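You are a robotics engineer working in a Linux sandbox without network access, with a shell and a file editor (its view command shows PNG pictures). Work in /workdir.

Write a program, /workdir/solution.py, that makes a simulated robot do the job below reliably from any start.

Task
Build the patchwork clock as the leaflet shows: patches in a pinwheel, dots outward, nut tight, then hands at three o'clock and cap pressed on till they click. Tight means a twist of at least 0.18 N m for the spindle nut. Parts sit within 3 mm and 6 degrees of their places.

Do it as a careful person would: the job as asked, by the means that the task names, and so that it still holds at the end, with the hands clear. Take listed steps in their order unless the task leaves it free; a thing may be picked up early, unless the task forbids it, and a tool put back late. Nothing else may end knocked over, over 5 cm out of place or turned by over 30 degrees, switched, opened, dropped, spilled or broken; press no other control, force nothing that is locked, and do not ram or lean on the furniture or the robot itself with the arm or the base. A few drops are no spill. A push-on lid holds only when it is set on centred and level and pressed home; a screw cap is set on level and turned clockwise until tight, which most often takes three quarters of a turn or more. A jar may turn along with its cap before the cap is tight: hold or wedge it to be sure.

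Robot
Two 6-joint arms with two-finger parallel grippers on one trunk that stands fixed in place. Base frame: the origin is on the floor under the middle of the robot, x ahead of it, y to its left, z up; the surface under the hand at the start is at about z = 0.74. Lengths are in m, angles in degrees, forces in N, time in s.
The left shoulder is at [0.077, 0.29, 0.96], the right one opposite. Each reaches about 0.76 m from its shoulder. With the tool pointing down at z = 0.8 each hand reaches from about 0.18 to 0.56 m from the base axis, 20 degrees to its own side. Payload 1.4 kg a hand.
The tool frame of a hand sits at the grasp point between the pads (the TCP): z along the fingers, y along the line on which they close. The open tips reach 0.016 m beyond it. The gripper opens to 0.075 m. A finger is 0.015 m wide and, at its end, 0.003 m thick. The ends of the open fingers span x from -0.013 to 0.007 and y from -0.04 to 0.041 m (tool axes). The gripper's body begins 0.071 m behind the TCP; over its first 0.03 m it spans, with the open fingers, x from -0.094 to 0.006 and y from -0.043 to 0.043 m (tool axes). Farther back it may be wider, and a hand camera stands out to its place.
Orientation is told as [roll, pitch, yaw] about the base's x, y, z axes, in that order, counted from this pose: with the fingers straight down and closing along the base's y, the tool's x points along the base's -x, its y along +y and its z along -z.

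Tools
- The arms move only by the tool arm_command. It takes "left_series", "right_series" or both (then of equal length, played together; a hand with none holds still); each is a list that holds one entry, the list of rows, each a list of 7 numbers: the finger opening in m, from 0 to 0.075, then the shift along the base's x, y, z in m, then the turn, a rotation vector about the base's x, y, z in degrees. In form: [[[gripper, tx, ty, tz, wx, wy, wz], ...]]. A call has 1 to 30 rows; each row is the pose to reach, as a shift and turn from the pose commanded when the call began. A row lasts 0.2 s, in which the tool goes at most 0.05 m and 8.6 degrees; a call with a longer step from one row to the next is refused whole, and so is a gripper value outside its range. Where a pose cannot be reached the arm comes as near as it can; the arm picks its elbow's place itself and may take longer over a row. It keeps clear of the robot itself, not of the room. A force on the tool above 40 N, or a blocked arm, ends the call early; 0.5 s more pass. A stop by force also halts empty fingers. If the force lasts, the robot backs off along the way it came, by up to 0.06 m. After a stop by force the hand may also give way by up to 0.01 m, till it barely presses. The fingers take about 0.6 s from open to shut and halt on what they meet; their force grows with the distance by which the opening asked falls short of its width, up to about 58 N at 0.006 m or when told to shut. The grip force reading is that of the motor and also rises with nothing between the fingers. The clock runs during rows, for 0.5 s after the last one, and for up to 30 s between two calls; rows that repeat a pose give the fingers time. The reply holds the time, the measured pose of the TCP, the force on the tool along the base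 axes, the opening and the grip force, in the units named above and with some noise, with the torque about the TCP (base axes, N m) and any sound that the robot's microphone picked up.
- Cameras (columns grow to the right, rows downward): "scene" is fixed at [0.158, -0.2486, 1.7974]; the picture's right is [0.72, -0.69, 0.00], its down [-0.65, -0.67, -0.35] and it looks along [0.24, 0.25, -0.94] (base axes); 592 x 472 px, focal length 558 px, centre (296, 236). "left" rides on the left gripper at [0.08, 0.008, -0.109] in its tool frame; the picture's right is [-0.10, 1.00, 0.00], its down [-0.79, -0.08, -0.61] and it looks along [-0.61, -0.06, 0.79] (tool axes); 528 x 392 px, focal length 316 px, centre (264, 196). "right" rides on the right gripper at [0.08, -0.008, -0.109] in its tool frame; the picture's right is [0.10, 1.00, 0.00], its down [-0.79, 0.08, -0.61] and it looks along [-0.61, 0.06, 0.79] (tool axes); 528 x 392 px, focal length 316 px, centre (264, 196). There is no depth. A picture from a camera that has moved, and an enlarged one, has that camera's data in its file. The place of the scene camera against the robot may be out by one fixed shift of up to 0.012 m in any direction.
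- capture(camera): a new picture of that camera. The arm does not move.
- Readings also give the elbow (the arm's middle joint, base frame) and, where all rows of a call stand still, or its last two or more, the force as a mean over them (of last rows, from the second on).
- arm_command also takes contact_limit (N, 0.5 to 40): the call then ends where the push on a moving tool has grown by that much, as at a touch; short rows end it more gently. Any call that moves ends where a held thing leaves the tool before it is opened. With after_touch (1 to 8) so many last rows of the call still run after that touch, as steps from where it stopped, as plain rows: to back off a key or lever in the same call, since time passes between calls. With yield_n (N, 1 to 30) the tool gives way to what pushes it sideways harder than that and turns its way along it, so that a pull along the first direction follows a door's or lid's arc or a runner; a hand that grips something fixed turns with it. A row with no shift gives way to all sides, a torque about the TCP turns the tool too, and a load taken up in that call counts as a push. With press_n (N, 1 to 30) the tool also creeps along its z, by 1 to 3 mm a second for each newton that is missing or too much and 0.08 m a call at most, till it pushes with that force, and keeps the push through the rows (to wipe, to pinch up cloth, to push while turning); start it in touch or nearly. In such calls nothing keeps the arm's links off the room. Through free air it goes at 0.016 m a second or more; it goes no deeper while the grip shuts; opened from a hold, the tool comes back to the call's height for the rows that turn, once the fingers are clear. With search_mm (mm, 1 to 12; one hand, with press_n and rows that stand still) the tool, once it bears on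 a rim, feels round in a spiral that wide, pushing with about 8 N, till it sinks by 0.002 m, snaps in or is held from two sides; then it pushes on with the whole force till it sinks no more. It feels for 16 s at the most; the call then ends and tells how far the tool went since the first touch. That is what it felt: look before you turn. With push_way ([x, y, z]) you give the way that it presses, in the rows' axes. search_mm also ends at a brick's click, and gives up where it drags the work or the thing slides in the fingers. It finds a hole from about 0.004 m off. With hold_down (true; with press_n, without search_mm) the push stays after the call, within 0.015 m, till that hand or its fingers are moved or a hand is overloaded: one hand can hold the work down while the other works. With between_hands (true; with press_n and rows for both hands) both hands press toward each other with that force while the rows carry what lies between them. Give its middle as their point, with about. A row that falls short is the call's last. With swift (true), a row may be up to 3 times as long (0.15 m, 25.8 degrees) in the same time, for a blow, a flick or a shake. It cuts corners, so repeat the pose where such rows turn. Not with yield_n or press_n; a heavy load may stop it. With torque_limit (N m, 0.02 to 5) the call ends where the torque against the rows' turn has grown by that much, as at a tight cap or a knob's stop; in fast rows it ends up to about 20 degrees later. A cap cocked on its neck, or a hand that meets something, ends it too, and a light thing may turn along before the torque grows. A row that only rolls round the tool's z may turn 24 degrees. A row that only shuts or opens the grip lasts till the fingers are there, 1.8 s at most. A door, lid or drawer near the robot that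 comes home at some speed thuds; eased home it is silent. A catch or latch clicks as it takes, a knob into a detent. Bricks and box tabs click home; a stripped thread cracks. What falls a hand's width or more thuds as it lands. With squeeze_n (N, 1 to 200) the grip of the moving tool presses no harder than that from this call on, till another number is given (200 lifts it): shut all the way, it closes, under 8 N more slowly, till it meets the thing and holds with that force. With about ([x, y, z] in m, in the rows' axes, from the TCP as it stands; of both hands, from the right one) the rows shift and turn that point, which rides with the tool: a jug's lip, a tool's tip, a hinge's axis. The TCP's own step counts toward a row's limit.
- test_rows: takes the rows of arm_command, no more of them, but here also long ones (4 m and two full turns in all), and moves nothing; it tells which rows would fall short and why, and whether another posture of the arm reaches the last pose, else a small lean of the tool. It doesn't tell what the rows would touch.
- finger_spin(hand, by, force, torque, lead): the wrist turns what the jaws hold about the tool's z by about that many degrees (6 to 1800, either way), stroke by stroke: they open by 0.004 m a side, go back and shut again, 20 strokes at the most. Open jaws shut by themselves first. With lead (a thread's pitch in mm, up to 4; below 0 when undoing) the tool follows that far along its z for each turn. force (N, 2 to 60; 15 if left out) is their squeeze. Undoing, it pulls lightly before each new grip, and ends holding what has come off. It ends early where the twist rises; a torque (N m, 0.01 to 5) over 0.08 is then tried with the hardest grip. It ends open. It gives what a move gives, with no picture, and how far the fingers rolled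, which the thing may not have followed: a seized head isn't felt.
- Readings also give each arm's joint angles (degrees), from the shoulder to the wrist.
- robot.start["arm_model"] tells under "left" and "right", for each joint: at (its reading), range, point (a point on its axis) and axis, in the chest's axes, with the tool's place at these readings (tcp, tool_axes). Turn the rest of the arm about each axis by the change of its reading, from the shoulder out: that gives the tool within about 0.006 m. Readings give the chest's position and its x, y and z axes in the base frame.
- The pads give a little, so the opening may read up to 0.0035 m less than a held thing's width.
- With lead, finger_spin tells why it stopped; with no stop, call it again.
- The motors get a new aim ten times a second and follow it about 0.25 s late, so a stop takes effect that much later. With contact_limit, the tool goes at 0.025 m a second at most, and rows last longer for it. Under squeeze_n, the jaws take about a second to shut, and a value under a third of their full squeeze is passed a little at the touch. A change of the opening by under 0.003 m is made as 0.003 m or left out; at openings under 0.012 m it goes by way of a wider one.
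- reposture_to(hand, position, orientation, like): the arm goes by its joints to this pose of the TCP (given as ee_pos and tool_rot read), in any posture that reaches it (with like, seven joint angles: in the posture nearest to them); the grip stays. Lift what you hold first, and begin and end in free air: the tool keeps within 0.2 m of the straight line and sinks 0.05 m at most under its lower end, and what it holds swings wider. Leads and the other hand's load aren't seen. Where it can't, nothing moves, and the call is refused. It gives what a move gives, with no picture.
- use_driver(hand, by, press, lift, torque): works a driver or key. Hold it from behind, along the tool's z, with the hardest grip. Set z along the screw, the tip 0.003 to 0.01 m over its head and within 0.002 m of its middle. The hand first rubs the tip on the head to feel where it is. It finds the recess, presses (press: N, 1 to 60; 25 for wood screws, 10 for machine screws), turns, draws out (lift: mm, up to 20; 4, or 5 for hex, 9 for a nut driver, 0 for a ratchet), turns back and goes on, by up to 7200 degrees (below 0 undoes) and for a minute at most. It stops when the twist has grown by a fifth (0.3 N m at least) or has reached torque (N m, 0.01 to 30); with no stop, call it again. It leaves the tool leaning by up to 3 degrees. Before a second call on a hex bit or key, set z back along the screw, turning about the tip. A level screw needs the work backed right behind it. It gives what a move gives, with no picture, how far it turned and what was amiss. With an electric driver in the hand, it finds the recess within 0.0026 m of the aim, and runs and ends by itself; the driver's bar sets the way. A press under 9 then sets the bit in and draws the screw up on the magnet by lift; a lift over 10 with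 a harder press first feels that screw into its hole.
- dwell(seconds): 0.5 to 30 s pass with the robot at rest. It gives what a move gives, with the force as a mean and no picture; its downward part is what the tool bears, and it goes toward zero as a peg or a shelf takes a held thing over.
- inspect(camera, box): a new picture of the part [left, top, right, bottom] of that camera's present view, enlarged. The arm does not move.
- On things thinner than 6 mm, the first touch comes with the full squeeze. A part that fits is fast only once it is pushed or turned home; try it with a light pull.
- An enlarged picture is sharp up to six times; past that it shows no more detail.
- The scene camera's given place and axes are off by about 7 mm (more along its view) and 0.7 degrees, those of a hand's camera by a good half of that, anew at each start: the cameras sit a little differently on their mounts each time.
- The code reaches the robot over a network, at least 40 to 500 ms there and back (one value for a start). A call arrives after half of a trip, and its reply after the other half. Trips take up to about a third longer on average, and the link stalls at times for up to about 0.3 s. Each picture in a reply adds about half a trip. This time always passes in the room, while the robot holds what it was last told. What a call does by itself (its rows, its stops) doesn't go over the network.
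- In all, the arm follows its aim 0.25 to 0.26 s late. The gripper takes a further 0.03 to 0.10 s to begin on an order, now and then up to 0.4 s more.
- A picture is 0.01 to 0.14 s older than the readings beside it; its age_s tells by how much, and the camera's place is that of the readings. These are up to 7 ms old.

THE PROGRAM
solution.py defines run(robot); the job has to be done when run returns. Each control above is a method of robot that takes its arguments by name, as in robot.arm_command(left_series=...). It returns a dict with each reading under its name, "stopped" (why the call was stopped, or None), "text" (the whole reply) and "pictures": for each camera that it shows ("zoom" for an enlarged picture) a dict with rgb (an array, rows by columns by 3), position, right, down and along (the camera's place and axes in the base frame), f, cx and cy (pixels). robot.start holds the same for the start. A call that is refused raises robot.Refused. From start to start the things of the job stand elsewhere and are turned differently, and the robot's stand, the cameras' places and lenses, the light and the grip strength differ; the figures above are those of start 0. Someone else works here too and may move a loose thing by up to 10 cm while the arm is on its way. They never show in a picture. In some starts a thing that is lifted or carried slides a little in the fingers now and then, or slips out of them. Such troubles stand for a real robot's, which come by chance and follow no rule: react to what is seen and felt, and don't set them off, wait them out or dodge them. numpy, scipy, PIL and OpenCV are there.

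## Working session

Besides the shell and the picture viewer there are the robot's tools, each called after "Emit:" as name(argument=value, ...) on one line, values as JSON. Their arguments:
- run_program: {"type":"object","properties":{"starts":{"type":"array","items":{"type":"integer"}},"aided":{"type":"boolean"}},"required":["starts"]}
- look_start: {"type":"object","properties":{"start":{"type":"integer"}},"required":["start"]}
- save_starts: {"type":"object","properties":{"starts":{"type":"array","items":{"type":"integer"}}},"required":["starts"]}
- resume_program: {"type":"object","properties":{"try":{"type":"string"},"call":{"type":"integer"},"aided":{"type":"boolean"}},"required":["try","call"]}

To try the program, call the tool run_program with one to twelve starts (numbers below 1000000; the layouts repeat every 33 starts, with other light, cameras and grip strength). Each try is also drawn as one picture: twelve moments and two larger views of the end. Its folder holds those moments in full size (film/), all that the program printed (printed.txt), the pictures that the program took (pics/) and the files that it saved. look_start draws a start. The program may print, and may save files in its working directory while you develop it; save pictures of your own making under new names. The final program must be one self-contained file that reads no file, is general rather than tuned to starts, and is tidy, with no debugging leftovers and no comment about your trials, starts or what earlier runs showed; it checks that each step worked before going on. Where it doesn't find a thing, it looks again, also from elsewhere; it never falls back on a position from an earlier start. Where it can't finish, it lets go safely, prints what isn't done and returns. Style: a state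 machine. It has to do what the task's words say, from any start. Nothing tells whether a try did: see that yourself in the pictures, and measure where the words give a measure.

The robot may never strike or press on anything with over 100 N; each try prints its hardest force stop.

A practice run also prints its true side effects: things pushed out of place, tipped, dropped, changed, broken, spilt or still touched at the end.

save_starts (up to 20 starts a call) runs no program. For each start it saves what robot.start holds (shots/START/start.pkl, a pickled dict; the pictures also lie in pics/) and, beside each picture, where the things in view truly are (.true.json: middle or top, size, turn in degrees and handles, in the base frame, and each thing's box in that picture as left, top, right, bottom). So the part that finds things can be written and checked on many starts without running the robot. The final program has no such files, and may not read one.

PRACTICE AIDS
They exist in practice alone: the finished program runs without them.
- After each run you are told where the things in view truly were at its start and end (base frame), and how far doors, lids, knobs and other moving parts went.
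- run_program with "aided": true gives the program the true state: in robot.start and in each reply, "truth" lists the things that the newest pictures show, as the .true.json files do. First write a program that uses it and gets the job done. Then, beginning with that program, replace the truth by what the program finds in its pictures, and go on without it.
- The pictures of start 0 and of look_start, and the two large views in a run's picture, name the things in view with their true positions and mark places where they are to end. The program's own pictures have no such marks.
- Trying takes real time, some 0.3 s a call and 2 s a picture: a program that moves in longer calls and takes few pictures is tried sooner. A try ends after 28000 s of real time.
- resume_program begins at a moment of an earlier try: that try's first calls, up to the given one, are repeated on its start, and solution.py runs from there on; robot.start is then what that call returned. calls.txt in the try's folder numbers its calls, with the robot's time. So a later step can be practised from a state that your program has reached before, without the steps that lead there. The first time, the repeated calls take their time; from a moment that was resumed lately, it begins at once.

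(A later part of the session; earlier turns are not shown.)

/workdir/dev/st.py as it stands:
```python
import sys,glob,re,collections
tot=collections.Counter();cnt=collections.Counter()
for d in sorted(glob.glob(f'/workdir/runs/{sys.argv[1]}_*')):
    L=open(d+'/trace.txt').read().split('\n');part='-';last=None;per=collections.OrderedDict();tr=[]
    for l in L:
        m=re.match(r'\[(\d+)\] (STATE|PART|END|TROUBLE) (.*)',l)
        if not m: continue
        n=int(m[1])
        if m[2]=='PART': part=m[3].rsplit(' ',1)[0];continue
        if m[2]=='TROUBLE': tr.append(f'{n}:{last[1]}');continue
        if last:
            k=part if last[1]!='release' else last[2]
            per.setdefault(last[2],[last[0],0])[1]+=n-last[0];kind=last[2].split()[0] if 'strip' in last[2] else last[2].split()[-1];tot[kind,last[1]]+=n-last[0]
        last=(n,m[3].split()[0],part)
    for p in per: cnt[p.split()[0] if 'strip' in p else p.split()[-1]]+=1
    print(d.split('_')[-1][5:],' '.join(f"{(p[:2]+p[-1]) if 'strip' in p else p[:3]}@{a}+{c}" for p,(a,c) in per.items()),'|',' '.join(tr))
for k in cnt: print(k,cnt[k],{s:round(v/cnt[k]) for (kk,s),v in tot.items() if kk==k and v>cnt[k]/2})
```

Emit:
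run_program(starts=[52,61,69,89,140,141,142,143,144,145,146,147], aided=true)

```text
start 52: the program ran to its end; ended at 1780 s after 1512 calls; force stops 0; side effects: none; picture: runs/041_start52/film.png
truly, at the start (base frame, m): clock board middle [0.46, -0.01, 0.782], turned -91.0 degrees; clock patch middle [0.433, 0.128, 0.758], turned 99.0 degrees; clock patch middle [0.356, 0.259, 0.756], turned -102.0 degrees; clock patch middle [0.598, 0.207, 0.752], turned 132.0 degrees; clock patch middle [0.515, 0.265, 0.758], turned 0.0 degrees; hour strip middle [0.585, -0.154, 0.753], turned 110.0 degrees; hour strip middle [0.55, -0.202, 0.753], turned -90.0 degrees; hour strip middle [0.56, -0.26, 0.753], turned -87.0 degrees; hour strip middle [0.421, -0.334, 0.753], turned 166.0 degrees; centre square middle [0.49, -0.337, 0.755], turned -90.0 degrees; spindle nut middle [0.492, -0.263, 0.75], turned -29.0 degrees; hour hand middle [0.437, -0.188, 0.75], turned -41.0 degrees; minute hand middle [0.365, -0.278, 0.755], turned -86.0 degrees; spindle cap middle [0.46, -0.3, 0.752], turned 180.0 degrees; clock parts board middle [0.48, -0.23, 0.746], turned -90.0 degrees; patch board middle [0.465, 0.215, 0.743], turned -90.0 degrees
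truly, at the end (base frame, m): clock board middle [0.458, -0.011, 0.782], turned -91.0 degrees; clock patch middle [0.487, 0.029, 0.776], turned -91.0 degrees; clock patch middle [0.486, -0.052, 0.776], turned 179.0 degrees; clock patch middle [0.405, -0.051, 0.776], turned 89.0 degrees; clock patch middle [0.406, 0.03, 0.776], turned -1.0 degrees; hour strip middle [0.406, -0.01, 0.771], turned 89.0 degrees; hour strip middle [0.487, -0.011, 0.771], turned -91.0 degrees; hour strip middle [0.446, 0.03, 0.771], turned -1.0 degrees; hour strip middle [0.445, -0.051, 0.771], turned 179.0 degrees; centre square middle [0.446, -0.011, 0.779], turned -91.0 degrees; spindle nut middle [0.446, -0.011, 0.792], turned 17.0 degrees; hour hand middle [0.446, -0.029, 0.803], turned -91.0 degrees; minute hand middle [0.476, -0.011, 0.813], turned -91.0 degrees; spindle cap middle [0.446, -0.011, 0.825], turned 53.0 degrees; patch board middle [0.465, 0.215, 0.743], turned -90.0 degrees; clock parts board middle [0.48, -0.23, 0.746], turned -90.0 degrees
The clock is built.

start 61: the program ran to its end; ended at 2289 s after 1439 calls; force stops 0; side effects: none; picture: runs/041_start61/film.png
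truly, at the start (base frame, m): clock board middle [0.507, 0.1, 0.782], turned -90.0 degrees; clock patch middle [0.472, 0.297, 0.758], turned -169.0 degrees; clock patch middle [0.48, 0.441, 0.755], turned -120.0 degrees; clock patch middle [0.631, 0.244, 0.755], turned -118.0 degrees; clock patch middle [0.603, 0.353, 0.758], turned -111.0 degrees; hour strip middle [0.561, -0.023, 0.753], turned 140.0 degrees; hour strip middle [0.6, -0.102, 0.753], turned -90.0 degrees; hour strip middle [0.6, -0.158, 0.753], turned -90.0 degrees; hour strip middle [0.6, -0.214, 0.753], turned -90.0 degrees; centre square middle [0.46, -0.027, 0.755], turned -155.0 degrees; spindle nut middle [0.513, -0.157, 0.75], turned -94.0 degrees; hour hand middle [0.412, -0.094, 0.75], turned -81.0 degrees; minute hand middle [0.298, -0.209, 0.744], turned -175.0 degrees; spindle cap middle [0.521, -0.234, 0.752], turned -170.0 degrees; clock parts board middle [0.53, -0.13, 0.746], turned -90.0 degrees; patch board middle [0.515, 0.322, 0.743], turned -90.0 degrees
truly, at the end (base frame, m): clock board middle [0.507, 0.1, 0.782], turned -91.0 degrees; clock patch middle [0.536, 0.14, 0.776], turned -91.0 degrees; clock patch middle [0.535, 0.058, 0.776], turned 179.0 degrees; clock patch middle [0.454, 0.06, 0.776], turned 89.0 degrees; clock patch middle [0.455, 0.141, 0.776], turned -1.0 degrees; hour strip middle [0.494, 0.06, 0.771], turned 179.0 degrees; hour strip middle [0.454, 0.1, 0.771], turned 89.0 degrees; hour strip middle [0.535, 0.099, 0.771], turned -91.0 degrees; hour strip middle [0.495, 0.14, 0.771], turned -1.0 degrees; centre square middle [0.495, 0.1, 0.779], turned -91.0 degrees; spindle nut middle [0.495, 0.1, 0.792], turned -75.0 degrees; hour hand middle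 [0.494, 0.081, 0.803], turned -91.0 degrees; minute hand middle [0.525, 0.099, 0.813], turned -91.0 degrees; spindle cap middle [0.495, 0.1, 0.825], turned -96.0 degrees; patch board middle [0.515, 0.322, 0.743], turned -90.0 degrees; clock parts board middle [0.53, -0.13, 0.746], turned -90.0 degrees
The clock is built.

start 69: the program ran to its end; ended at 2280 s after 1391 calls; force stops 0; side effects: none; picture: runs/041_start69/film.png
truly, at the start (base frame, m): clock board middle [0.504, 0.044, 0.782], turned -99.0 degrees; clock patch middle [0.415, 0.215, 0.758], turned 0.0 degrees; clock patch middle [0.415, 0.315, 0.758], turned -90.0 degrees; clock patch middle [0.561, 0.211, 0.758], turned -113.0 degrees; clock patch middle [0.496, 0.34, 0.758], turned -106.0 degrees; hour strip middle [0.566, -0.09, 0.753], turned 48.0 degrees; hour strip middle [0.55, -0.152, 0.753], turned -90.0 degrees; hour strip middle [0.55, -0.208, 0.753], turned -90.0 degrees; hour strip middle [0.576, -0.257, 0.753], turned -97.0 degrees; centre square middle [0.475, -0.134, 0.755], turned -40.0 degrees; spindle nut middle [0.46, -0.18, 0.75], turned 180.0 degrees; hour hand middle [0.416, -0.108, 0.754], turned 45.0 degrees; minute hand middle [0.355, -0.235, 0.745], turned 93.0 degrees; spindle cap middle [0.46, -0.25, 0.752], turned 180.0 degrees; patch board middle [0.465, 0.265, 0.743], turned -90.0 degrees; clock parts board middle [0.48, -0.18, 0.746], turned -90.0 degrees
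truly, at the end (base frame, m): clock board middle [0.503, 0.044, 0.782], turned -99.0 degrees; clock patch middle [0.537, 0.079, 0.776], turned -99.0 degrees; clock patch middle [0.525, -0.001, 0.776], turned 171.0 degrees; clock patch middle [0.445, 0.011, 0.776], turned 82.0 degrees; clock patch middle [0.457, 0.092, 0.776], turned -9.0 degrees; hour strip middle [0.485, 0.006, 0.771], turned 171.0 degrees; hour strip middle [0.451, 0.051, 0.771], turned 81.0 degrees; hour strip middle [0.497, 0.085, 0.771], turned -8.0 degrees; hour strip middle [0.531, 0.039, 0.771], turned -99.0 degrees; centre square middle [0.491, 0.045, 0.779], turned -100.0 degrees; spindle nut middle [0.491, 0.045, 0.792], turned 145.0 degrees; hour hand middle [0.488, 0.027, 0.803], turned -99.0 degrees; minute hand middle [0.52, 0.041, 0.813], turned -99.0 degrees; spindle cap middle [0.491, 0.045, 0.825], turned -85.0 degrees; patch board middle [0.465, 0.265, 0.743], turned -90.0 degrees; clock parts board middle [0.48, -0.18, 0.746], turned -90.0 degrees
The clock is built.

start 89: the program ran to its end; ended at 1539 s after 1183 calls; force stops 0; side effects: none; picture: runs/041_start89/film.png
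truly, at the start (base frame, m): clock board middle [0.389, 0.048, 0.782], turned -95.0 degrees; clock patch middle [0.397, 0.199, 0.758], turned -129.0 degrees; clock patch middle [0.334, 0.293, 0.752], turned 127.0 degrees; clock patch middle [0.498, 0.216, 0.758], turned -19.0 degrees; clock patch middle [0.529, 0.347, 0.758], turned 136.0 degrees; hour strip middle [0.578, -0.108, 0.753], turned -24.0 degrees; hour strip middle [0.504, -0.142, 0.753], turned -82.0 degrees; hour strip middle [0.528, -0.195, 0.753], turned -69.0 degrees; hour strip middle [0.576, -0.261, 0.753], turned -20.0 degrees; centre square middle [0.444, -0.09, 0.755], turned -41.0 degrees; spindle nut middle [0.442, -0.183, 0.75], turned 5.0 degrees; hour hand middle [0.385, -0.114, 0.757], turned -90.0 degrees; minute hand middle [0.355, -0.226, 0.745], turned -106.0 degrees; clock parts board middle [0.48, -0.18, 0.746], turned -90.0 degrees; patch board middle [0.469, 0.265, 0.743], turned -88.0 degrees
truly, at the end (base frame, m): clock board middle [0.389, 0.049, 0.782], turned -95.0 degrees; clock patch middle [0.421, 0.087, 0.776], turned -95.0 degrees; clock patch middle [0.414, 0.006, 0.776], turned 175.0 degrees; clock patch middle [0.333, 0.014, 0.776], turned 85.0 degrees; clock patch middle [0.341, 0.094, 0.776], turned -4.0 degrees; hour strip middle [0.381, 0.091, 0.771], turned -5.0 degrees; hour strip middle [0.418, 0.047, 0.771], turned -95.0 degrees; hour strip middle [0.337, 0.054, 0.771], turned 85.0 degrees; hour strip middle [0.374, 0.01, 0.771], turned 175.0 degrees; centre square middle [0.378, 0.05, 0.779], turned -95.0 degrees; spindle nut middle [0.377, 0.051, 0.792], turned -16.0 degrees; hour hand middle [0.376, 0.032, 0.803], turned -96.0 degrees; minute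 hand middle [0.407, 0.048, 0.813], turned -95.0 degrees; spindle cap middle [0.377, 0.051, 0.825], turned 159.0 degrees; patch board middle [0.469, 0.265, 0.743], turned -88.0 degrees; clock parts board middle [0.48, -0.18, 0.746], turned -90.0 degrees
The clock is built.

start 140: the program ran to its end; ended at 2241 s after 1311 calls; force stops 0; side effects: none; picture: runs/041_start140/film.png
truly, at the start (base frame, m): clock board middle [0.45, 0.156, 0.782], turned -93.0 degrees; clock patch middle [0.369, 0.337, 0.758], turned 115.0 degrees; clock patch middle [0.353, 0.47, 0.755], turned -80.0 degrees; clock patch middle [0.584, 0.356, 0.752], turned -7.0 degrees; clock patch middle [0.548, 0.453, 0.758], turned 80.0 degrees; hour strip middle [0.355, 0.04, 0.748], turned 124.0 degrees; hour strip middle [0.55, -0.052, 0.753], turned -90.0 degrees; hour strip middle [0.578, 0.023, 0.753], turned -19.0 degrees; hour strip middle [0.536, -0.185, 0.753], turned 145.0 degrees; centre square middle [0.495, 0.025, 0.755], turned 88.0 degrees; spindle nut middle [0.439, -0.071, 0.75], turned 147.0 degrees; hour hand middle [0.361, -0.022, 0.753], turned 163.0 degrees; minute hand middle [0.399, -0.121, 0.757], turned -98.0 degrees; spindle cap middle [0.46, -0.15, 0.752], turned 180.0 degrees; patch board middle [0.465, 0.365, 0.743], turned -90.0 degrees; clock parts board middle [0.48, -0.08, 0.746], turned -90.0 degrees
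truly, at the end (base frame, m): clock board middle [0.449, 0.157, 0.782], turned -93.0 degrees; clock patch middle [0.48, 0.196, 0.776], turned -93.0 degrees; clock patch middle [0.475, 0.114, 0.776], turned 177.0 degrees; clock patch middle [0.394, 0.119, 0.776], turned 87.0 degrees; clock patch middle [0.399, 0.2, 0.776], turned -3.0 degrees; hour strip middle [0.477, 0.155, 0.771], turned -93.0 degrees; hour strip middle [0.396, 0.16, 0.771], turned 86.0 degrees; hour strip middle [0.439, 0.198, 0.771], turned -3.0 degrees; hour strip middle [0.434, 0.117, 0.771], turned 177.0 degrees; centre square middle [0.437, 0.158, 0.779], turned 86.0 degrees; spindle nut middle [0.437, 0.157, 0.792], turned -178.0 degrees; hour hand middle [0.436, 0.139, 0.803], turned -93.0 degrees; minute hand middle [0.467, 0.156, 0.813], turned -93.0 degrees; spindle cap middle [0.437, 0.157, 0.825], turned -32.0 degrees; patch board middle [0.465, 0.365, 0.743], turned -90.0 degrees; clock parts board middle [0.48, -0.08, 0.746], turned -90.0 degrees
The clock is built.

start 141: the program ran to its end; ended at 2020 s after 1402 calls; force stops 0; side effects: none; picture: runs/041_start141/film.png
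truly, at the start (base frame, m): clock board middle [0.479, 0.061, 0.782], turned -87.0 degrees; clock patch middle [0.415, 0.215, 0.758], turned 0.0 degrees; clock patch middle [0.404, 0.394, 0.752], turned -71.0 degrees; clock patch middle [0.571, 0.204, 0.757], turned -58.0 degrees; clock patch middle [0.546, 0.36, 0.758], turned -29.0 degrees; hour strip middle [0.55, -0.096, 0.753], turned -90.0 degrees; hour strip middle [0.55, -0.152, 0.753], turned -90.0 degrees; hour strip middle [0.421, -0.244, 0.753], turned -10.0 degrees; hour strip middle [0.585, -0.275, 0.753], turned 179.0 degrees; centre square middle [0.46, -0.11, 0.755], turned -90.0 degrees; spindle nut middle [0.462, -0.154, 0.75], turned 83.0 degrees; hour hand middle [0.415, -0.07, 0.752], turned -93.0 degrees; minute hand middle [0.276, -0.186, 0.744], turned 58.0 degrees; spindle cap middle [0.487, -0.23, 0.752], turned -133.0 degrees; patch board middle [0.465, 0.265, 0.743], turned -90.0 degrees; clock parts board middle [0.48, -0.18, 0.746], turned -90.0 degrees
truly, at the end (base frame, m): clock board middle [0.476, 0.06, 0.782], turned -88.0 degrees; clock patch middle [0.503, 0.101, 0.776], turned -88.0 degrees; clock patch middle [0.507, 0.02, 0.776], turned -178.0 degrees; clock patch middle [0.426, 0.017, 0.776], turned 92.0 degrees; clock patch middle [0.422, 0.099, 0.776], turned 2.0 degrees; hour strip middle [0.424, 0.058, 0.771], turned 92.0 degrees; hour strip middle [0.463, 0.1, 0.771], turned 2.0 degrees; hour strip middle [0.466, 0.019, 0.771], turned -177.0 degrees; hour strip middle [0.505, 0.061, 0.771], turned -88.0 degrees; centre square middle [0.465, 0.059, 0.779], turned -88.0 degrees; spindle nut middle [0.464, 0.059, 0.792], turned 106.0 degrees; hour hand middle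 [0.465, 0.041, 0.803], turned -87.0 degrees; minute hand middle [0.494, 0.061, 0.813], turned -88.0 degrees; spindle cap middle [0.464, 0.059, 0.825], turned -87.0 degrees; patch board middle [0.465, 0.265, 0.743], turned -90.0 degrees; clock parts board middle [0.48, -0.18, 0.746], turned -90.0 degrees
The clock is built.

start 142: the program ran to its end; ended at 631 s after 630 calls; force stops 0; side effects: clock teal is still touched; picture: runs/041_start142/film.png
truly, at the start (base frame, m): clock board middle [0.455, -0.002, 0.782], turned -85.0 degrees; clock patch middle [0.387, 0.178, 0.758], turned -153.0 degrees; clock patch middle [0.402, 0.328, 0.756], turned 136.0 degrees; clock patch middle [0.54, 0.166, 0.758], turned 83.0 degrees; clock patch middle [0.509, 0.308, 0.758], turned 104.0 degrees; hour strip middle [0.55, -0.146, 0.753], turned -90.0 degrees; hour strip middle [0.55, -0.202, 0.753], turned -90.0 degrees; hour strip middle [0.475, -0.126, 0.753], turned 109.0 degrees; hour strip middle [0.507, -0.252, 0.753], turned -57.0 degrees; centre square middle [0.481, -0.185, 0.755], turned -87.0 degrees; spindle nut middle [0.449, -0.239, 0.75], turned -83.0 degrees; hour hand middle [0.384, -0.151, 0.757], turned 42.0 degrees; minute hand middle [0.299, -0.269, 0.744], turned 79.0 degrees; spindle cap middle [0.451, -0.279, 0.752], turned -9.0 degrees; clock parts board middle [0.48, -0.23, 0.746], turned -90.0 degrees; patch board middle [0.454, 0.221, 0.743], turned -83.0 degrees
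truly, at the end (base frame, m): clock board middle [0.454, -0.003, 0.782], turned -86.0 degrees; clock patch middle [0.48, 0.04, 0.776], turned -85.0 degrees; clock patch middle [0.272, 0.003, 0.766], turned 87.0 degrees; clock patch middle [0.54, 0.166, 0.758], turned 83.0 degrees; clock patch middle [0.509, 0.308, 0.758], turned 104.0 degrees; hour strip middle [0.439, 0.036, 0.771], turned 4.0 degrees; hour strip middle [0.482, -0.001, 0.771], turned -86.0 degrees; hour strip middle [0.402, -0.007, 0.771], turned 94.0 degrees; hour strip middle [0.445, -0.044, 0.771], turned -175.0 degrees; centre square middle [0.442, -0.004, 0.779], turned -86.0 degrees; spindle nut middle [0.449, -0.239, 0.75], turned -83.0 degrees; hour hand middle [0.384, -0.151, 0.757], turned 42.0 degrees; minute hand middle [0.299, -0.269, 0.744], turned 79.0 degrees; spindle cap middle [0.451, -0.279, 0.752], turned -9.0 degrees; patch board middle [0.454, 0.221, 0.743], turned -83.0 degrees; clock parts board middle [0.48, -0.23, 0.746], turned -90.0 degrees
While in state 'bring': the clock has moved, or the teal patch has slid in the fingers
While in state 'set_down': the teal patch is not in the fingers
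While in state 'set_down': the teal patch is not in the fingers
While in state 'set_down': the teal patch is not in the fingers
While in state 'set_down': the teal patch is not in the fingers
While in state 'set_down': the teal patch is not in the fingers
While in state 'set_down': the teal patch is not in the fingers
While in state 'set_down': the teal patch is not in the fingers
While in state 'set_down': the teal patch is not in the fingers
While in state 'set_down': the teal patch is not in the fingers

start 143: the program ran to its end; ended at 1984 s after 1393 calls; force stops 1, the hardest at 45 N; side effects: none; picture: runs/041_start143/film.png
truly, at the start (base frame, m): clock board middle [0.46, 0.047, 0.782], turned -87.0 degrees; clock patch middle [0.378, 0.197, 0.758], turned 148.0 degrees; clock patch middle [0.369, 0.346, 0.758], turned -76.0 degrees; clock patch middle [0.522, 0.19, 0.758], turned 20.0 degrees; clock patch middle [0.539, 0.28, 0.758], turned 76.0 degrees; hour strip middle [0.432, -0.248, 0.753], turned -161.0 degrees; hour strip middle [0.587, -0.107, 0.753], turned -153.0 degrees; hour strip middle [0.492, -0.114, 0.753], turned 14.0 degrees; hour strip middle [0.55, -0.264, 0.753], turned -90.0 degrees; centre square middle [0.429, -0.114, 0.755], turned 175.0 degrees; spindle nut middle [0.46, -0.18, 0.75], turned 180.0 degrees; hour hand middle [0.385, -0.114, 0.757], turned -90.0 degrees; minute hand middle [0.243, -0.215, 0.744], turned -132.0 degrees; spindle cap middle [0.478, -0.239, 0.752], turned 16.0 degrees; clock parts board middle [0.48, -0.18, 0.746], turned -90.0 degrees; patch board middle [0.444, 0.264, 0.743], turned -99.0 degrees
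truly, at the end (base frame, m): clock board middle [0.459, 0.046, 0.782], turned -88.0 degrees; clock patch middle [0.486, 0.088, 0.776], turned -88.0 degrees; clock patch middle [0.489, 0.007, 0.776], turned -177.0 degrees; clock patch middle [0.408, 0.004, 0.776], turned 93.0 degrees; clock patch middle [0.404, 0.085, 0.776], turned 2.0 degrees; hour strip middle [0.445, 0.086, 0.771], turned 2.0 degrees; hour strip middle [0.406, 0.044, 0.771], turned 92.0 degrees; hour strip middle [0.449, 0.005, 0.771], turned -178.0 degrees; hour strip middle [0.487, 0.047, 0.771], turned -88.0 degrees; centre square middle [0.447, 0.046, 0.779], turned -178.0 degrees; spindle nut middle [0.447, 0.046, 0.792], turned -171.0 degrees; hour hand middle [0.448, 0.027, 0.803], turned -88.0 degrees; minute hand middle [0.477, 0.047, 0.813], turned -88.0 degrees; spindle cap middle [0.447, 0.046, 0.825], turned 59.0 degrees; patch board middle [0.444, 0.264, 0.743], turned -99.0 degrees; clock parts board middle [0.48, -0.18, 0.746], turned -90.0 degrees
While in state 'regrip': the right arm was stopped: stopped in row 2 (right hand): the force on the tool passed its limit at 45 N (the readings are from after the stop); the commanded pose is now the measured one
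The clock is built.

start 144: the program ran to its end; ended at 3116 s after 1991 calls; force stops 0; side effects: none; picture: runs/041_start144/film.png
truly, at the start (base frame, m): clock board middle [0.45, 0.05, 0.782], turned -91.0 degrees; clock patch middle [0.413, 0.246, 0.758], turned -19.0 degrees; clock patch middle [0.282, 0.303, 0.752], turned -89.0 degrees; clock patch middle [0.548, 0.205, 0.758], turned 117.0 degrees; clock patch middle [0.518, 0.325, 0.758], turned 93.0 degrees; hour strip middle [0.532, -0.146, 0.753], turned 38.0 degrees; hour strip middle [0.584, -0.266, 0.753], turned -178.0 degrees; hour strip middle [0.55, -0.208, 0.753], turned -90.0 degrees; hour strip middle [0.526, -0.267, 0.753], turned 131.0 degrees; centre square middle [0.437, -0.078, 0.755], turned -98.0 degrees; spindle nut middle [0.473, -0.161, 0.75], turned 15.0 degrees; hour hand middle [0.385, -0.114, 0.757], turned -90.0 degrees; minute hand middle [0.34, -0.239, 0.745], turned 148.0 degrees; spindle cap middle [0.454, -0.231, 0.752], turned -70.0 degrees; patch board middle [0.456, 0.262, 0.743], turned -95.0 degrees; clock parts board middle [0.48, -0.18, 0.746], turned -90.0 degrees
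truly, at the end (base frame, m): clock board middle [0.449, 0.048, 0.782], turned -91.0 degrees; clock patch middle [0.478, 0.088, 0.776], turned -91.0 degrees; clock patch middle [0.476, 0.007, 0.776], turned 179.0 degrees; clock patch middle [0.395, 0.008, 0.776], turned 89.0 degrees; clock patch middle [0.397, 0.089, 0.776], turned -1.0 degrees; hour strip middle [0.396, 0.049, 0.771], turned 89.0 degrees; hour strip middle [0.437, 0.088, 0.771], turned -1.0 degrees; hour strip middle [0.477, 0.047, 0.771], turned -91.0 degrees; hour strip middle [0.436, 0.008, 0.771], turned 180.0 degrees; centre square middle [0.437, 0.048, 0.779], turned -91.0 degrees; spindle nut middle [0.437, 0.048, 0.792], turned 102.0 degrees; hour hand middle [0.436, 0.03, 0.803], turned -91.0 degrees; minute hand middle [0.467, 0.048, 0.813], turned -91.0 degrees; spindle cap middle [0.437, 0.048, 0.825], turned -85.0 degrees; patch board middle [0.456, 0.262, 0.743], turned -95.0 degrees; clock parts board middle [0.48, -0.18, 0.746], turned -90.0 degrees
The clock is built.

start 145: the program ran to its end; ended at 721 s after 546 calls; force stops 0; side effects: clock strip3 is still touched; picture: runs/041_start145/film.png
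truly, at the start (base frame, m): clock board middle [0.441, 0.057, 0.782], turned -88.0 degrees; clock patch middle [0.416, 0.195, 0.758], turned 171.0 degrees; clock patch middle [0.384, 0.371, 0.757], turned 23.0 degrees; clock patch middle [0.538, 0.247, 0.758], turned 175.0 degrees; clock patch middle [0.577, 0.358, 0.755], turned 94.0 degrees; hour strip middle [0.548, -0.102, 0.753], turned -86.0 degrees; hour strip middle [0.545, -0.165, 0.753], turned -61.0 degrees; hour strip middle [0.556, -0.214, 0.753], turned -86.0 degrees; hour strip middle [0.56, -0.27, 0.753], turned -86.0 degrees; centre square middle [0.47, -0.093, 0.755], turned 126.0 degrees; spindle nut middle [0.48, -0.182, 0.75], turned 46.0 degrees; hour hand middle [0.358, -0.111, 0.75], turned -121.0 degrees; minute hand middle [0.401, -0.231, 0.758], turned 103.0 degrees; spindle cap middle [0.492, -0.28, 0.752], turned -119.0 degrees; patch board middle [0.465, 0.265, 0.743], turned -90.0 degrees; clock parts board middle [0.484, -0.191, 0.746], turned -86.0 degrees
truly, at the end (base frame, m): clock board middle [0.439, 0.056, 0.782], turned -88.0 degrees; clock patch middle [0.416, 0.195, 0.758], turned 171.0 degrees; clock patch middle [0.384, 0.371, 0.757], turned 23.0 degrees; clock patch middle [0.538, 0.247, 0.758], turned 175.0 degrees; clock patch middle [0.577, 0.358, 0.755], turned 94.0 degrees; hour strip middle [0.468, 0.057, 0.771], turned -88.0 degrees; hour strip middle [0.426, 0.096, 0.771], turned 2.0 degrees; hour strip middle [0.387, 0.054, 0.771], turned 92.0 degrees; hour strip middle [0.269, 0.071, 0.772], turned 89.0 degrees; centre square middle [0.428, 0.055, 0.779], turned 94.0 degrees; spindle nut middle [0.48, -0.182, 0.75], turned 46.0 degrees; hour hand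 middle [0.358, -0.111, 0.75], turned -121.0 degrees; minute hand middle [0.401, -0.231, 0.758], turned 103.0 degrees; spindle cap middle [0.492, -0.28, 0.752], turned -119.0 degrees; patch board middle [0.465, 0.265, 0.743], turned -90.0 degrees; clock parts board middle [0.484, -0.191, 0.746], turned -86.0 degrees
While in state 'pick': the strip 4 is not in the fingers
While in state 'set_down': the strip 4 is not in the fingers
While in state 'set_down': the strip 4 is not in the fingers
While in state 'set_down': the strip 4 is not in the fingers
While in state 'set_down': the strip 4 is not in the fingers
While in state 'set_down': the strip 4 is not in the fingers
While in state 'set_down': the strip 4 is not in the fingers
While in state 'set_down': the strip 4 is not in the fingers
While in state 'set_down': the strip 4 is not in the fingers
While in state 'set_down': the strip 4 is not in the fingers

start 146: the program ran to its end; ended at 1999 s after 1333 calls; force stops 0; side effects: none; picture: runs/041_start146/film.png
truly, at the start (base frame, m): clock board middle [0.476, 0.039, 0.782], turned -91.0 degrees; clock patch middle [0.404, 0.189, 0.758], turned 71.0 degrees; clock patch middle [0.369, 0.327, 0.758], turned 102.0 degrees; clock patch middle [0.503, 0.184, 0.758], turned -145.0 degrees; clock patch middle [0.545, 0.352, 0.758], turned 51.0 degrees; hour strip middle [0.559, -0.117, 0.753], turned -92.0 degrees; hour strip middle [0.558, -0.173, 0.753], turned -92.0 degrees; hour strip middle [0.556, -0.229, 0.753], turned -92.0 degrees; hour strip middle [0.554, -0.285, 0.753], turned -92.0 degrees; centre square middle [0.505, -0.113, 0.755], turned -75.0 degrees; spindle nut middle [0.467, -0.198, 0.75], turned 178.0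 degrees; hour hand middle [0.431, -0.132, 0.75], turned -91.0 degrees; minute hand middle [0.289, -0.222, 0.744], turned 80.0 degrees; spindle cap middle [0.451, -0.279, 0.752], turned -38.0 degrees; clock parts board middle [0.487, -0.199, 0.746], turned -92.0 degrees; patch board middle [0.465, 0.265, 0.743], turned -90.0 degrees
truly, at the end (base frame, m): clock board middle [0.473, 0.038, 0.782], turned -90.0 degrees; clock patch middle [0.502, 0.078, 0.776], turned -90.0 degrees; clock patch middle [0.502, -0.003, 0.776], turned 180.0 degrees; clock patch middle [0.42, -0.002, 0.776], turned 89.0 degrees; clock patch middle [0.421, 0.079, 0.776], turned 0.0 degrees; hour strip middle [0.502, 0.037, 0.771], turned -91.0 degrees; hour strip middle [0.461, 0.078, 0.771], turned 0.0 degrees; hour strip middle [0.421, 0.038, 0.771], turned 89.0 degrees; hour strip middle [0.461, -0.003, 0.771], turned 180.0 degrees; centre square middle [0.461, 0.038, 0.779], turned -91.0 degrees; spindle nut middle [0.461, 0.038, 0.792], turned -120.0 degrees; hour hand middle [0.461, 0.019, 0.803], turned -91.0 degrees; minute hand middle [0.491, 0.037, 0.813], turned -91.0 degrees; spindle cap middle [0.461, 0.038, 0.825], turned -55.0 degrees; patch board middle [0.465, 0.265, 0.743], turned -90.0 degrees; clock parts board middle [0.487, -0.199, 0.746], turned -92.0 degrees
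The clock is built.

start 147: the program ran to its end; ended at 1512 s after 1265 calls; force stops 0; side effects: none; picture: runs/041_start147/film.png
truly, at the start (base frame, m): clock board middle [0.493, 0.007, 0.782], turned -85.0 degrees; clock patch middle [0.444, 0.158, 0.758], turned -52.0 degrees; clock patch middle [0.455, 0.303, 0.758], turned 113.0 degrees; clock patch middle [0.636, 0.162, 0.752], turned -169.0 degrees; clock patch middle [0.538, 0.224, 0.758], turned -86.0 degrees; hour strip middle [0.475, -0.146, 0.753], turned 163.0 degrees; hour strip middle [0.637, -0.127, 0.753], turned -103.0 degrees; hour strip middle [0.595, -0.253, 0.753], turned -93.0 degrees; hour strip middle [0.565, -0.326, 0.753], turned -13.0 degrees; centre square middle [0.525, -0.121, 0.755], turned 55.0 degrees; spindle nut middle [0.504, -0.254, 0.75], turned -116.0 degrees; hour hand middle [0.435, -0.149, 0.757], turned -93.0 degrees; minute hand middle [0.429, -0.266, 0.757], turned 177.0 degrees; spindle cap middle [0.508, -0.32, 0.752], turned -11.0 degrees; patch board middle [0.515, 0.215, 0.743], turned -90.0 degrees; clock parts board middle [0.526, -0.221, 0.746], turned -93.0 degrees
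truly, at the end (base frame, m): clock board middle [0.491, 0.007, 0.782], turned -85.0 degrees; clock patch middle [0.516, 0.049, 0.776], turned -85.0 degrees; clock patch middle [0.522, -0.031, 0.776], turned -175.0 degrees; clock patch middle [0.442, -0.038, 0.776], turned 94.0 degrees; clock patch middle [0.435, 0.043, 0.776], turned 5.0 degrees; hour strip middle [0.438, 0.002, 0.771], turned 95.0 degrees; hour strip middle [0.519, 0.009, 0.771], turned -85.0 degrees; hour strip middle [0.475, 0.046, 0.771], turned 5.0 degrees; hour strip middle [0.482, -0.035, 0.771], turned -175.0 degrees; centre square middle [0.478, 0.006, 0.779], turned 3.0 degrees; spindle nut middle [0.479, 0.006, 0.792], turned -2.0 degrees; hour hand middle [0.48, -0.013, 0.803], turned -85.0 degrees; minute hand middle [0.509, 0.008, 0.813], turned -85.0 degrees; spindle cap middle [0.479, 0.006, 0.825], turned 42.0 degrees; clock parts board middle [0.526, -0.221, 0.746], turned -93.0 degrees; patch board middle [0.515, 0.215, 0.743], turned -90.0 degrees
The clock is built.
```

```bash
cd /workdir && python3 dev/st.py 041; grep -n "TROUBLE" runs/041_start142/trace.txt | head -3; grep -n "TROUBLE" runs/041_start145/trace.txt | head -3; grep -n "TROUBLE" runs/041_start143/trace.txt | head; cat dev/tr
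```

```text
140 -@0+152 cen@152+71 st1@223+137 st2@360+82 st3@442+74 st4@516+66 red@582+44 tea@626+61 yel@687+99 blu@786+85 nut@871+218 hou@1089+59 min@1148+63 cap@1211+99 | 
141 -@0+152 cen@152+94 st1@246+73 st2@319+66 st3@385+105 st4@490+84 red@574+80 tea@654+62 yel@716+86 blu@802+78 nut@880+303 hou@1183+69 min@1252+80 cap@1332+69 | 
142 -@0+149 cen@149+72 st1@221+51 st2@272+46 st3@318+142 st4@460+42 red@502+73 tea@575+54 | 602:bring 605:set_down 608:set_down 611:set_down 614:set_down 617:set_down 620:set_down 623:set_down 626:set_down 629:set_down
143 -@0+169 cen@169+95 st1@264+107 st2@371+52 st3@423+83 st4@506+60 red@566+74 tea@640+61 yel@701+82 blu@783+70 nut@853+244 hou@1097+71 min@1168+118 cap@1286+106 | 931:regrip
144 -@0+163 cen@163+97 st1@260+46 st2@306+60 st3@366+95 st4@461+98 red@559+70 tea@629+43 yel@672+88 blu@760+116 nut@876+217 hou@1093+70 min@1163+732 cap@1895+95 | 
145 -@0+139 cen@139+78 st1@217+49 st2@266+110 st3@376+81 st4@457+88 | 517:pick 521:set_down 524:set_down 527:set_down 530:set_down 533:set_down 536:set_down 539:set_down 542:set_down 545:set_down
146 -@0+146 cen@146+76 st1@222+71 st2@293+63 st3@356+82 st4@438+75 red@513+56 tea@569+149 yel@718+79 blu@797+110 nut@907+221 hou@1128+72 min@1200+55 cap@1255+77 | 
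147 -@0+139 cen@139+105 st1@244+84 st2@328+67 st3@395+77 st4@472+43 red@515+110 tea@625+51 yel@676+41 blu@717+64 nut@781+269 hou@1050+85 min@1135+54 cap@1189+75 | 
52 -@0+140 cen@140+77 st1@217+59 st2@276+62 st3@338+107 st4@445+59 red@504+109 tea@613+56 yel@669+228 blu@897+102 nut@999+287 hou@1286+86 min@1372+62 cap@1434+77 | 
61 -@0+166 cen@166+92 st1@258+79 st2@337+77 st3@414+64 st4@478+83 red@561+51 tea@612+58 yel@670+74 blu@744+111 nut@855+250 hou@1105+80 min@1185+163 cap@1348+90 | 
69 -@0+170 cen@170+74 st1@244+79 st2@323+83 st3@406+93 st4@499+55 red@554+63 tea@617+61 yel@678+62 blu@740+76 nut@816+258 hou@1074+91 min@1165+151 cap@1316+74 | 
89 -@0+163 cen@163+62 st1@225+72 st2@297+51 st3@348+64 st4@412+45 red@457+56 tea@513+59 yel@572+69 blu@641+71 nut@712+232 hou@944+60 min@1004+99 cap@1103+79 | 
- 12 {'begin': 4, 'calibrate': 44, 'survey': 106}
square 12 {'verify': 7, 'approach': 5, 'pick': 16, 'bring': 5, 'align': 27, 'insert': 12, 'lower': 5, 'release': 6}
strip 48 {'approach': 6, 'pick': 20, 'bring': 5, 'align': 21, 'insert': 9, 'lower': 5, 'release': 6, 'set_down': 3}
patch 42 {'verify': 2, 'approach': 5, 'pick': 16, 'bring': 5, 'align': 21, 'insert': 12, 'lower': 6, 'release': 6, 'set_down': 2, 'review': 4}
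nut 10 {'approach': 7, 'pick': 14, 'bring': 5, 'align': 26, 'insert': 12, 'screw': 23, 'regrip': 148, 'tighten': 6, 'release': 7, 'set_down': 1}
hand 20 {'verify': 1, 'approach': 6, 'pick': 18, 'bring': 5, 'align': 19, 'insert': 10, 'lower': 2, 'click': 4, 'release': 6, 'set_down': 2, 'find': 41}
cap 10 {'approach': 5, 'pick': 13, 'set_down': 1, 'bring': 5, 'align': 16, 'insert': 7, 'click': 5, 'release': 6, 'review': 23, 'finish': 2}
472:[602] TROUBLE the clock has moved, or the teal patch has slid in the fingers
475:[605] TROUBLE the teal patch is not in the fingers
478:[608] TROUBLE the teal patch is not in the fingers
375:[517] TROUBLE the strip 4 is not in the fingers
378:[521] TROUBLE the strip 4 is not in the fingers
381:[524] TROUBLE the strip 4 is not in the fingers
716:[931] TROUBLE the right arm was stopped: stopped in row 2 (right hand): the force on the tool passed its limit at 45 N (the readings are from after the stop); the commanded pose is now the measured one
#!/bin/bash
# tr RUN from to [regex] [width]
awk -v a=$2 -v b=$3 '{n=substr($1,2)+0} n>=a && n<=b' /workdir/runs/$1/trace.txt | grep -E "${4:-.}" | sed -E 's/  +/ /g; s/\[ /[/g; s/ \]/]/g; s/ cpu .*//' | cut -c1-${5:-150}
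```

```bash
cd /workdir && cat src/f_plan.py
```

```text
from e_world import *  #DEV


# ---------------------------------------------------------------- planning

HOVER = 32.0
STROKE_HOVER = 16.0
RELAY_COST = 3.0
PITCHES = (-42, -30, -20, -10, 0, 6, 12, 18, 24, 30, 36, 42)
HUB_FACET = 22.5  # a hand's hub rolls in the fingers unless it is gripped at a multiple of this angle
TRUNK_FRONT, TRUNK_TOP = 165.0, 960.0
FINGER_Z, FINGER_REAR, FINGER_THICKNESS = np.array(FINGER_SECTIONS)[::-1].T


def gripper_corners(opening):
    half = [(x, opening / 2 + y, z) for z, rear, thick in FINGER_SECTIONS
            for x in (rear, FINGER_FRONT) for y in (0, thick)]
    half = np.array(half + [(6, 48, -57), (-94, 48, -57), (99, 32, -94), (113, 32, -114)])
    return np.r_[half, half * (1, -1, 1)]


def clearance(T, narrowest, widest, points):
    """How far the gripper stays from some points while its fingers move between two openings."""
    x, y, z = apply(inv(T), points).T
    y = np.abs(y)
    finger = np.max([x - FINGER_FRONT, 0.75 * (np.interp(z, FINGER_Z, FINGER_REAR) - x), narrowest / 2 - y,
                     y - widest / 2 - np.interp(z, FINGER_Z, FINGER_THICKNESS), z - FINGER_Z[-1]], axis=0)
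    palm = np.max([np.abs(x + 44) - 53, y - 51, z + 54], axis=0)
    camera = np.max([np.abs(x - 56) - 60, y - 36, z + 88], axis=0)
    return np.min([finger, palm, camera], initial=50)


OUTER_CORNERS = gripper_corners(50)


def strain(arm, T, fine=False):
    """The cost of a tool pose for its nearness to the joints' limits and the trunk; fine work needs a bent elbow."""
    q = arm.joints_for(T)
    if q is None or T[1, 3] * arm.side < -230:
        return math.inf
    cost = 2.5 * np.exp(-np.minimum(q - LOWEST, HIGHEST - q) / (5, 5, 8, 4, 5, 5)).sum()
    cost += fine * 1.8 * math.exp((38 - q[2]) / 9)
    if T[0, 3] < 380:
        corners = apply(forward(arm.side, q), OUTER_CORNERS)
        gap = np.maximum(corners[:, 0] - TRUNK_FRONT, corners[:, 2] - TRUNK_TOP).min()
        cost += 4 * math.exp(-gap / 10) if gap > -10 else math.inf
    return cost


def grasp_pose(part, azimuth, pitch, along=0.0):
    """The tool in the part's frame; the azimuth is the way that the camera faces."""
    R = ry(-pitch) @ DOWN
    lowest = min((R @ (x, 0, FINGER_Z[-1]))[2] for x in (FINGER_FRONT, FINGER_REAR[-1]))
    pad = R @ (0.5 + max(pitch, 0) / 12, 0, 12)
    return pose(rz(azimuth)) @ pose(R, (along - pad[0], 0, part.tips - lowest))


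def width_across(part, grasp):
    return np.ptp(part.body @ grasp[:3, 1])


@dataclass
class Choice:
    """An arm, a pose (its meaning is the planner's), the opening that has room there, and a cost."""
    cost: float = math.inf
    arm: Arm = None
    T: np.ndarray = None
    opening: float = WIDE_OPEN


def cheapest(choices):
    return min([Choice(), *choices], key=lambda choice: choice.cost)


class Planner:
    """Weighs the ways to take one part and to put it somewhere."""

    def __init__(self, bench, arms, part):
        self.bench, self.arms, self.part = bench, arms, part
        self.points = bench.obstacles(part.shape)
        self._near = {}

    def room(self, T, width, rise):
        """The cost of a tool pose and of the way to it for their nearness to things, and the best opening."""
        key = tuple(np.rint(T[:2, 3] / 40))
        if key not in self._near:
            self._near[key] = self.points[norm(self.points[:, :2] - np.multiply(key, 40), axis=1) < 140]
        points, found = self._near[key], []
        corners = apply(T, gripper_corners(width + 10))
        if corners[:, 2].min() < TABLE - 0.5 or self.bench.near_leaflet(corners):
            return math.inf, 0
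        points = points[points[:, 2] > corners[:, 2].min() - 0.5]
        for spare, penalty in ((8, 0), (5, 0.3), (3, 1.0)):
            opening = min(width + 2 * spare, WIDE_OPEN)
            gap = min(clearance(shifted(T, rise * share), width, opening, points) for share in (0, 0.35))
            found.append((penalty + 4 * math.exp(-gap / 1.5) if gap > -1.5 else math.inf, opening))
            if gap > 4:
                break
        return min(found)

    def grasps(self, any_way=False):
        """Grasps with their costs; any_way adds those that are only fit for moving the part about."""
        part = self.part
        step = {"square": 90, "patch": 90, "strip": 90 if any_way else 180, "hand": HUB_FACET}.get(part.kind, 15)
        offsets = (0, -10) if part.kind in ("strip", "patch") and not any_way else (0,)
        for azimuth, pitch, along in itertools.product(np.arange(0, 360, step), PITCHES, offsets):
            over_blade = part.kind == "hand" and abs(wrap(azimuth, 180)) > 30
            grasp = shifted(grasp_pose(part, azimuth, pitch, along), 1.7 * over_blade * Z)
            if any_way:
                yield ((pitch - 6) / 26) ** 2 + 1.5 * over_blade, grasp
            elif not over_blade:
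                yield self.unfitness(grasp) - along / 25, grasp

    def unfitness(self, grasp):
        """The cost of seating a part with a grasp that gives the camera a poor view of it."""
        pitch = math.atan2(-grasp[2, 0], -grasp[2, 2]) / DEG
        askew = abs(math.asin(np.clip(grasp[0, 1], -1, 1))) / DEG
        if askew > {"strip": 50, "hand": 35}.get(self.part.kind, 90):
            return math.inf
        return ((pitch - 6) / 14) ** 2 + self.part.shape.bladed * (askew / (25 if grasp[0, 0] > 0 else 17)) ** 2

    def taking(self, arm, T, grasp):
        """The best way to close on the part at a pose; the choice's pose is the tool's in the part's frame."""
        tool, width, found = T @ grasp, width_across(self.part, grasp), []
        slope = math.asin(tool[2, 1]) / DEG
        pivot = pose(p=apply(tool, TIPS))
        for lift, roll in itertools.product((0, 2.5, 5), (0,) if tilt_of(T) < 1 else (0, slope / 2, slope)):
            rolled = pivot @ pose(turn(unit(np.cross(Z, tool[:3, 1])) * roll), lift * Z) @ inv(pivot) @ tool
            rise = way_out(rolled)
            cost = (roll / 12) ** 2 + lift ** 3 / 20 + (angle(rolled[:3, 2], -Z) / 50) ** 2 + strain(arm, rolled, True)
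            if cost < cheapest(found).cost and strain(arm, shifted(rolled, rise)) < math.inf:
                crowding, opening = self.room(rolled, width + 9 * abs(roll) * DEG, rise)
                found.append(Choice(cost + crowding, arm, inv(T) @ rolled, opening))
        return cheapest(found)

    def seating(self, arm, grasp):
        """The best seat for the part when it is held so; the choice's pose is the seat."""
        width, found = width_across(self.part, grasp), []
        for seat in self.bench.free_seats(self.part):
            tool = self.bench.clock @ seat @ grasp
            cost = strain(arm, self.bench.clock @ self.part.above(seat) @ grasp)
            if cost < math.inf:
                found.append((max(cost, strain(arm, tool, True)), seat, tool))
        best = Choice()
        for cost, seat, tool in sorted(found, key=lambda entry: entry[0]):
            if cost + 0.05 < best.cost:
                crowding, opening = self.room(tool, width, 30 * Z)
                best = cheapest([best, Choice(cost + crowding, arm, seat, opening)])
        return best

    @cached_property
    def seatable(self):
        """Each arm and grasp with which the part could be seated, with its cost."""
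        found, known = [], {}
        for arm, (cost, grasp) in itertools.product(self.arms, self.grasps()):
            key = (arm.name, round(grasp[2, 0], 3)) if self.part.symmetry < 360 else len(known)
            if key not in known:
                known[key] = self.seating(arm, grasp).cost
            found.append((cost + known[key], arm, grasp))
        return sorted((entry for entry in found if entry[0] < math.inf), key=lambda entry: entry[0])

    def direct(self, T, limit=math.inf):
        """The best way to take the part from a pose straight to its seat."""
        best = Choice()
        for cost, arm, grasp in self.seatable:
            if cost + 0.1 < min(best.cost, limit):
                choice = self.taking(arm, T, grasp)
                best = cheapest([best, replace(choice, cost=choice.cost + cost + self.shunned(arm, grasp))])
        return best

    def shunned(self, arm, grasp):
        return sum(1.5 for name, failed in self.part.failed_grasps
                   if name == arm.name and norm(step_between(failed, grasp)[3:]) < 20)

    @cached_property
    def free_places(self):
        """Level places with room round them, those that are easiest for both arms first."""
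        cells = np.array(list(itertools.product(range(280, 500, 20), range(-200, 320, 20), [TABLE])), float)
        things = self.points[self.points[:, 2] > TABLE + 6.5]
        gaps = cKDTree(things[:, :2]).query(cells[:, :2])[0] - norm(self.part.shape.corners[:, :2], axis=1).max()
        levels = np.array([self.bench.level(cells, margin) for margin in (-28, 28)])
        cells[:, 2] = levels[0]
        costs = np.hypot(cells[:, 0] - 60, np.abs(cells[:, 1]) + 300) / 40 + 6 * np.exp(-gaps / 20)
        places = []
        for i in np.argsort(costs):
            if gaps[i] > 10 and levels[0, i] == levels[1, i] and not self.bench.over_clock(cells[i]):
                if len(places) < 3 and all(norm(cells[i] - place) > 65 for place in places):
                    places.append(cells[i])
        return places

    @cached_property
    def stages(self):
        """Poses on the table from which the part could go straight to its seat, with the cost of that."""
        poses = [pose(rz(yaw), place - self.part.foot * Z) for place in self.free_places
                 for yaw in range(0, self.part.symmetry or 1, 30)]
        found = [(self.direct(T).cost, T) for T in poses]
        return sorted(((cost, T @ pose(rz(yaw))) for cost, T in found if cost < math.inf
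                       for yaw in range(0, 360, self.part.symmetry or 30)), key=lambda entry: entry[0])

    def staging(self, arm, grasp):
        """The best place to set the part down when it is held so; the choice's pose is the part's."""
        best, lowest = Choice(), apply(grasp, gripper_corners(width_across(self.part, grasp) + 10))[:, 2].min()
        for cost, T in self.stages:
            tool = T @ grasp
            tool[2, 3] += max(0, TABLE + 1 - T[2, 3] - lowest)
            cost += strain(arm, tool)
            if cost + 0.1 < best.cost and strain(arm, shifted(tool, way_out(tool))) < math.inf:
                crowding, opening = self.room(tool, width_across(self.part, grasp), way_out(tool))
                best = cheapest([best, Choice(cost + crowding, arm, T, opening)])
        return best

    def righting(self, arm, grasp):
        """The best way to let go of the part so that it falls toward upright; the choice's pose is the part's."""
        part, width, leans = self.part, width_across(self.part, grasp), []
        load, gripper = apply(inv(grasp), part.shape.corners), gripper_corners(width + 12)
        for pitch, roll in itertools.product(range(-64, 65, 8), range(-56, 57, 8)):
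            R = rx(roll) @ ry(-pitch) @ DOWN
            height = max(-(load @ R[2]).min(), 1 - (gripper @ R[2]).min())
            tilt = tilt_of(part.upright(pose(R) @ inv(grasp)))
            falling = apply(inv(grasp), part.body) if part.shape.bladed and tilt < 70 else load
            leans.append((tilt / 8 + (height + (falling @ R[2]).min()) / 3 + abs(pitch) / 100, R, height))
        best = Choice()
        for cost, R, height in sorted(leans, key=lambda entry: entry[0])[:80]:
            for place, yaw in itertools.product(self.free_places, range(0, 360, 30)) if cost + 0.5 < best.cost else ():
                tool = pose(rz(yaw) @ R, place + height * Z - rz(yaw) @ R @ load.mean(0) * (1, 1, 0))
                effort = strain(arm, tool) + strain(arm, shifted(tool, way_out(tool)))
                if cost + effort < best.cost:
                    crowding, opening = self.room(tool, width, way_out(tool))
                    best = cheapest([best, Choice(cost + effort + crowding, arm, tool @ inv(grasp), opening)])
        return best

    def tamping(self, seat):
        """The best way to hold the shut fingers over a seat; the choice's pose is the tool's in the clock's frame."""
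        poses = [shifted(seat @ grasp_pose(self.part, azimuth, pitch), 16 * Z)
                 for azimuth in (0, 180, 30, -30, 150, -150) for pitch in (6, 18)]
        return cheapest(Choice(strain(arm, self.bench.clock @ shifted(T, 20 * Z), True) + i / 20, arm, T, 0.0)
                        for arm in self.arms for i, T in enumerate(poses))

    def tumbled_grasp(self):
        """The grasp with which a part that lies on its side or back can be turned farthest toward upright."""
        part, found = self.part, []
        up = max((sign * axis for axis in (X, Y, Z) for sign in (1, -1)), key=lambda axis: part.T[2, :3] @ axis)
        past_middle = min(np.ptp(part.body @ up) / 2 - 2, 6)
        lying = pose(turn_onto(Z, up), part.hub - up * part.tips)
        for arm, azimuth, pitch in itertools.product(self.arms, range(0, 360, 90), (-42, -25, 0, 15, 30, 42)):
            grasp = lying @ grasp_pose(part, azimuth, pitch)
            by_faces, along_blade = abs(grasp[2, 1]) > 0.5, part.shape.bladed and abs(grasp[0, 1]) > 0.5
            grasp = grasp if by_faces else shifted(grasp, -up * past_middle)
            choice = Choice() if along_blade else self.taking(arm, part.T, grasp)
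            if choice.arm:
                poor_view = part.shape.bladed and by_faces and grasp[0, 0] < 0
                choice.cost += self.righting(arm, grasp).cost + self.shunned(arm, grasp) + 1.5 * poor_view
                found.append(choice)
        return cheapest(found)

    def first_grasp(self):
        """The grasp that begins the best way to the seat, straight or by a stage on the table."""
        if tilt_of(self.part.T) > TUMBLED:
            return self.tumbled_grasp()
        if self.bench.threaded(self.part, self.part.T):
            return self.direct(self.part.T)
        best = self.direct(self.part.T)
        if self.seatable and best.cost > self.seatable[0][0] + RELAY_COST * (1 + self.part.relays):
            takings = []
            for arm, (cost, grasp) in itertools.product(self.arms, self.grasps(True)):
                choice = self.taking(arm, self.part.T, grasp)
                cost += choice.cost + self.shunned(arm, grasp) + RELAY_COST * (1 + self.part.relays)
                takings.append((replace(choice, cost=cost), grasp))
            for choice, grasp in sorted(takings, key=lambda entry: entry[0].cost):
                if self.stages and choice.cost + self.stages[0][0] + 0.2 < best.cost:
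                    best = cheapest([best, replace(choice, cost=choice.cost + self.staging(choice.arm, grasp).cost)])
        return best


def longest_stroke(arm, nut, place):
    """The grasp from which an arm turns the nut at a place farthest; the choice's pose is in the room's axes."""
    found = []
    for pitch in (14, 20, 26, 32):
        grasps = [shifted(grasp_pose(nut, heading(arm, place) + swing, pitch), 1.5 * Z)
                  for swing in range(-130, 131, 5)]
        angles = [arm.joints_for(shifted(grasp, place + STROKE_HOVER * Z)) for grasp in grasps]
        usable = [q is not None and (np.minimum(q - LOWEST, HIGHEST - q) > 6).all() for q in angles]
        for end in np.flatnonzero(usable):
            length = len(list(itertools.takewhile(bool, usable[end::-1])))
            cost = pitch / 2 - length + 4 * strain(arm, shifted(grasps[end], place), True)
            found.append(Choice(cost, arm, grasps[end], 50))
    return cheapest(found)


def heading(arm, point):
    return math.atan2(point[1] - 300 * arm.side, point[0] - 60) / DEG


def way_out(tool):
    """The step from a grasp to the pose from which it is approached."""
    return HOVER * unit(Z - 2 * tool[:3, 2])


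def viewpoint(arm, target, distance, swing=0.0, roll=0.0, pitch=0.0):
    """Joint angles at which an arm's camera sees a point above its fingertips, leaning out as far as it must."""
    sight = arm.mount[:3, :3] @ unit(np.array([0, -0.25, 1]))
    for ease, lean in itertools.product((1, 0.6, 0), (0, 6, -6, 12, -12, 18, -20, 24, 30, 36)):
        R = rz(heading(arm, target) + ease * swing) @ ry(-pitch - lean) @ rx(ease * roll) @ DOWN
        T = pose(R, target - R @ (arm.mount[:3, 3] + distance * sight))
        T[2, 3] = max(T[2, 3], CLOCK_FLOOR + SPINDLE_TOP + 55)
        q = arm.joints_for(T)
        if q is not None and T[1, 3] * arm.side > -180 and 200 < T[0, 3] < 570 and strain(arm, T) < 4:
            return q
    return None
```

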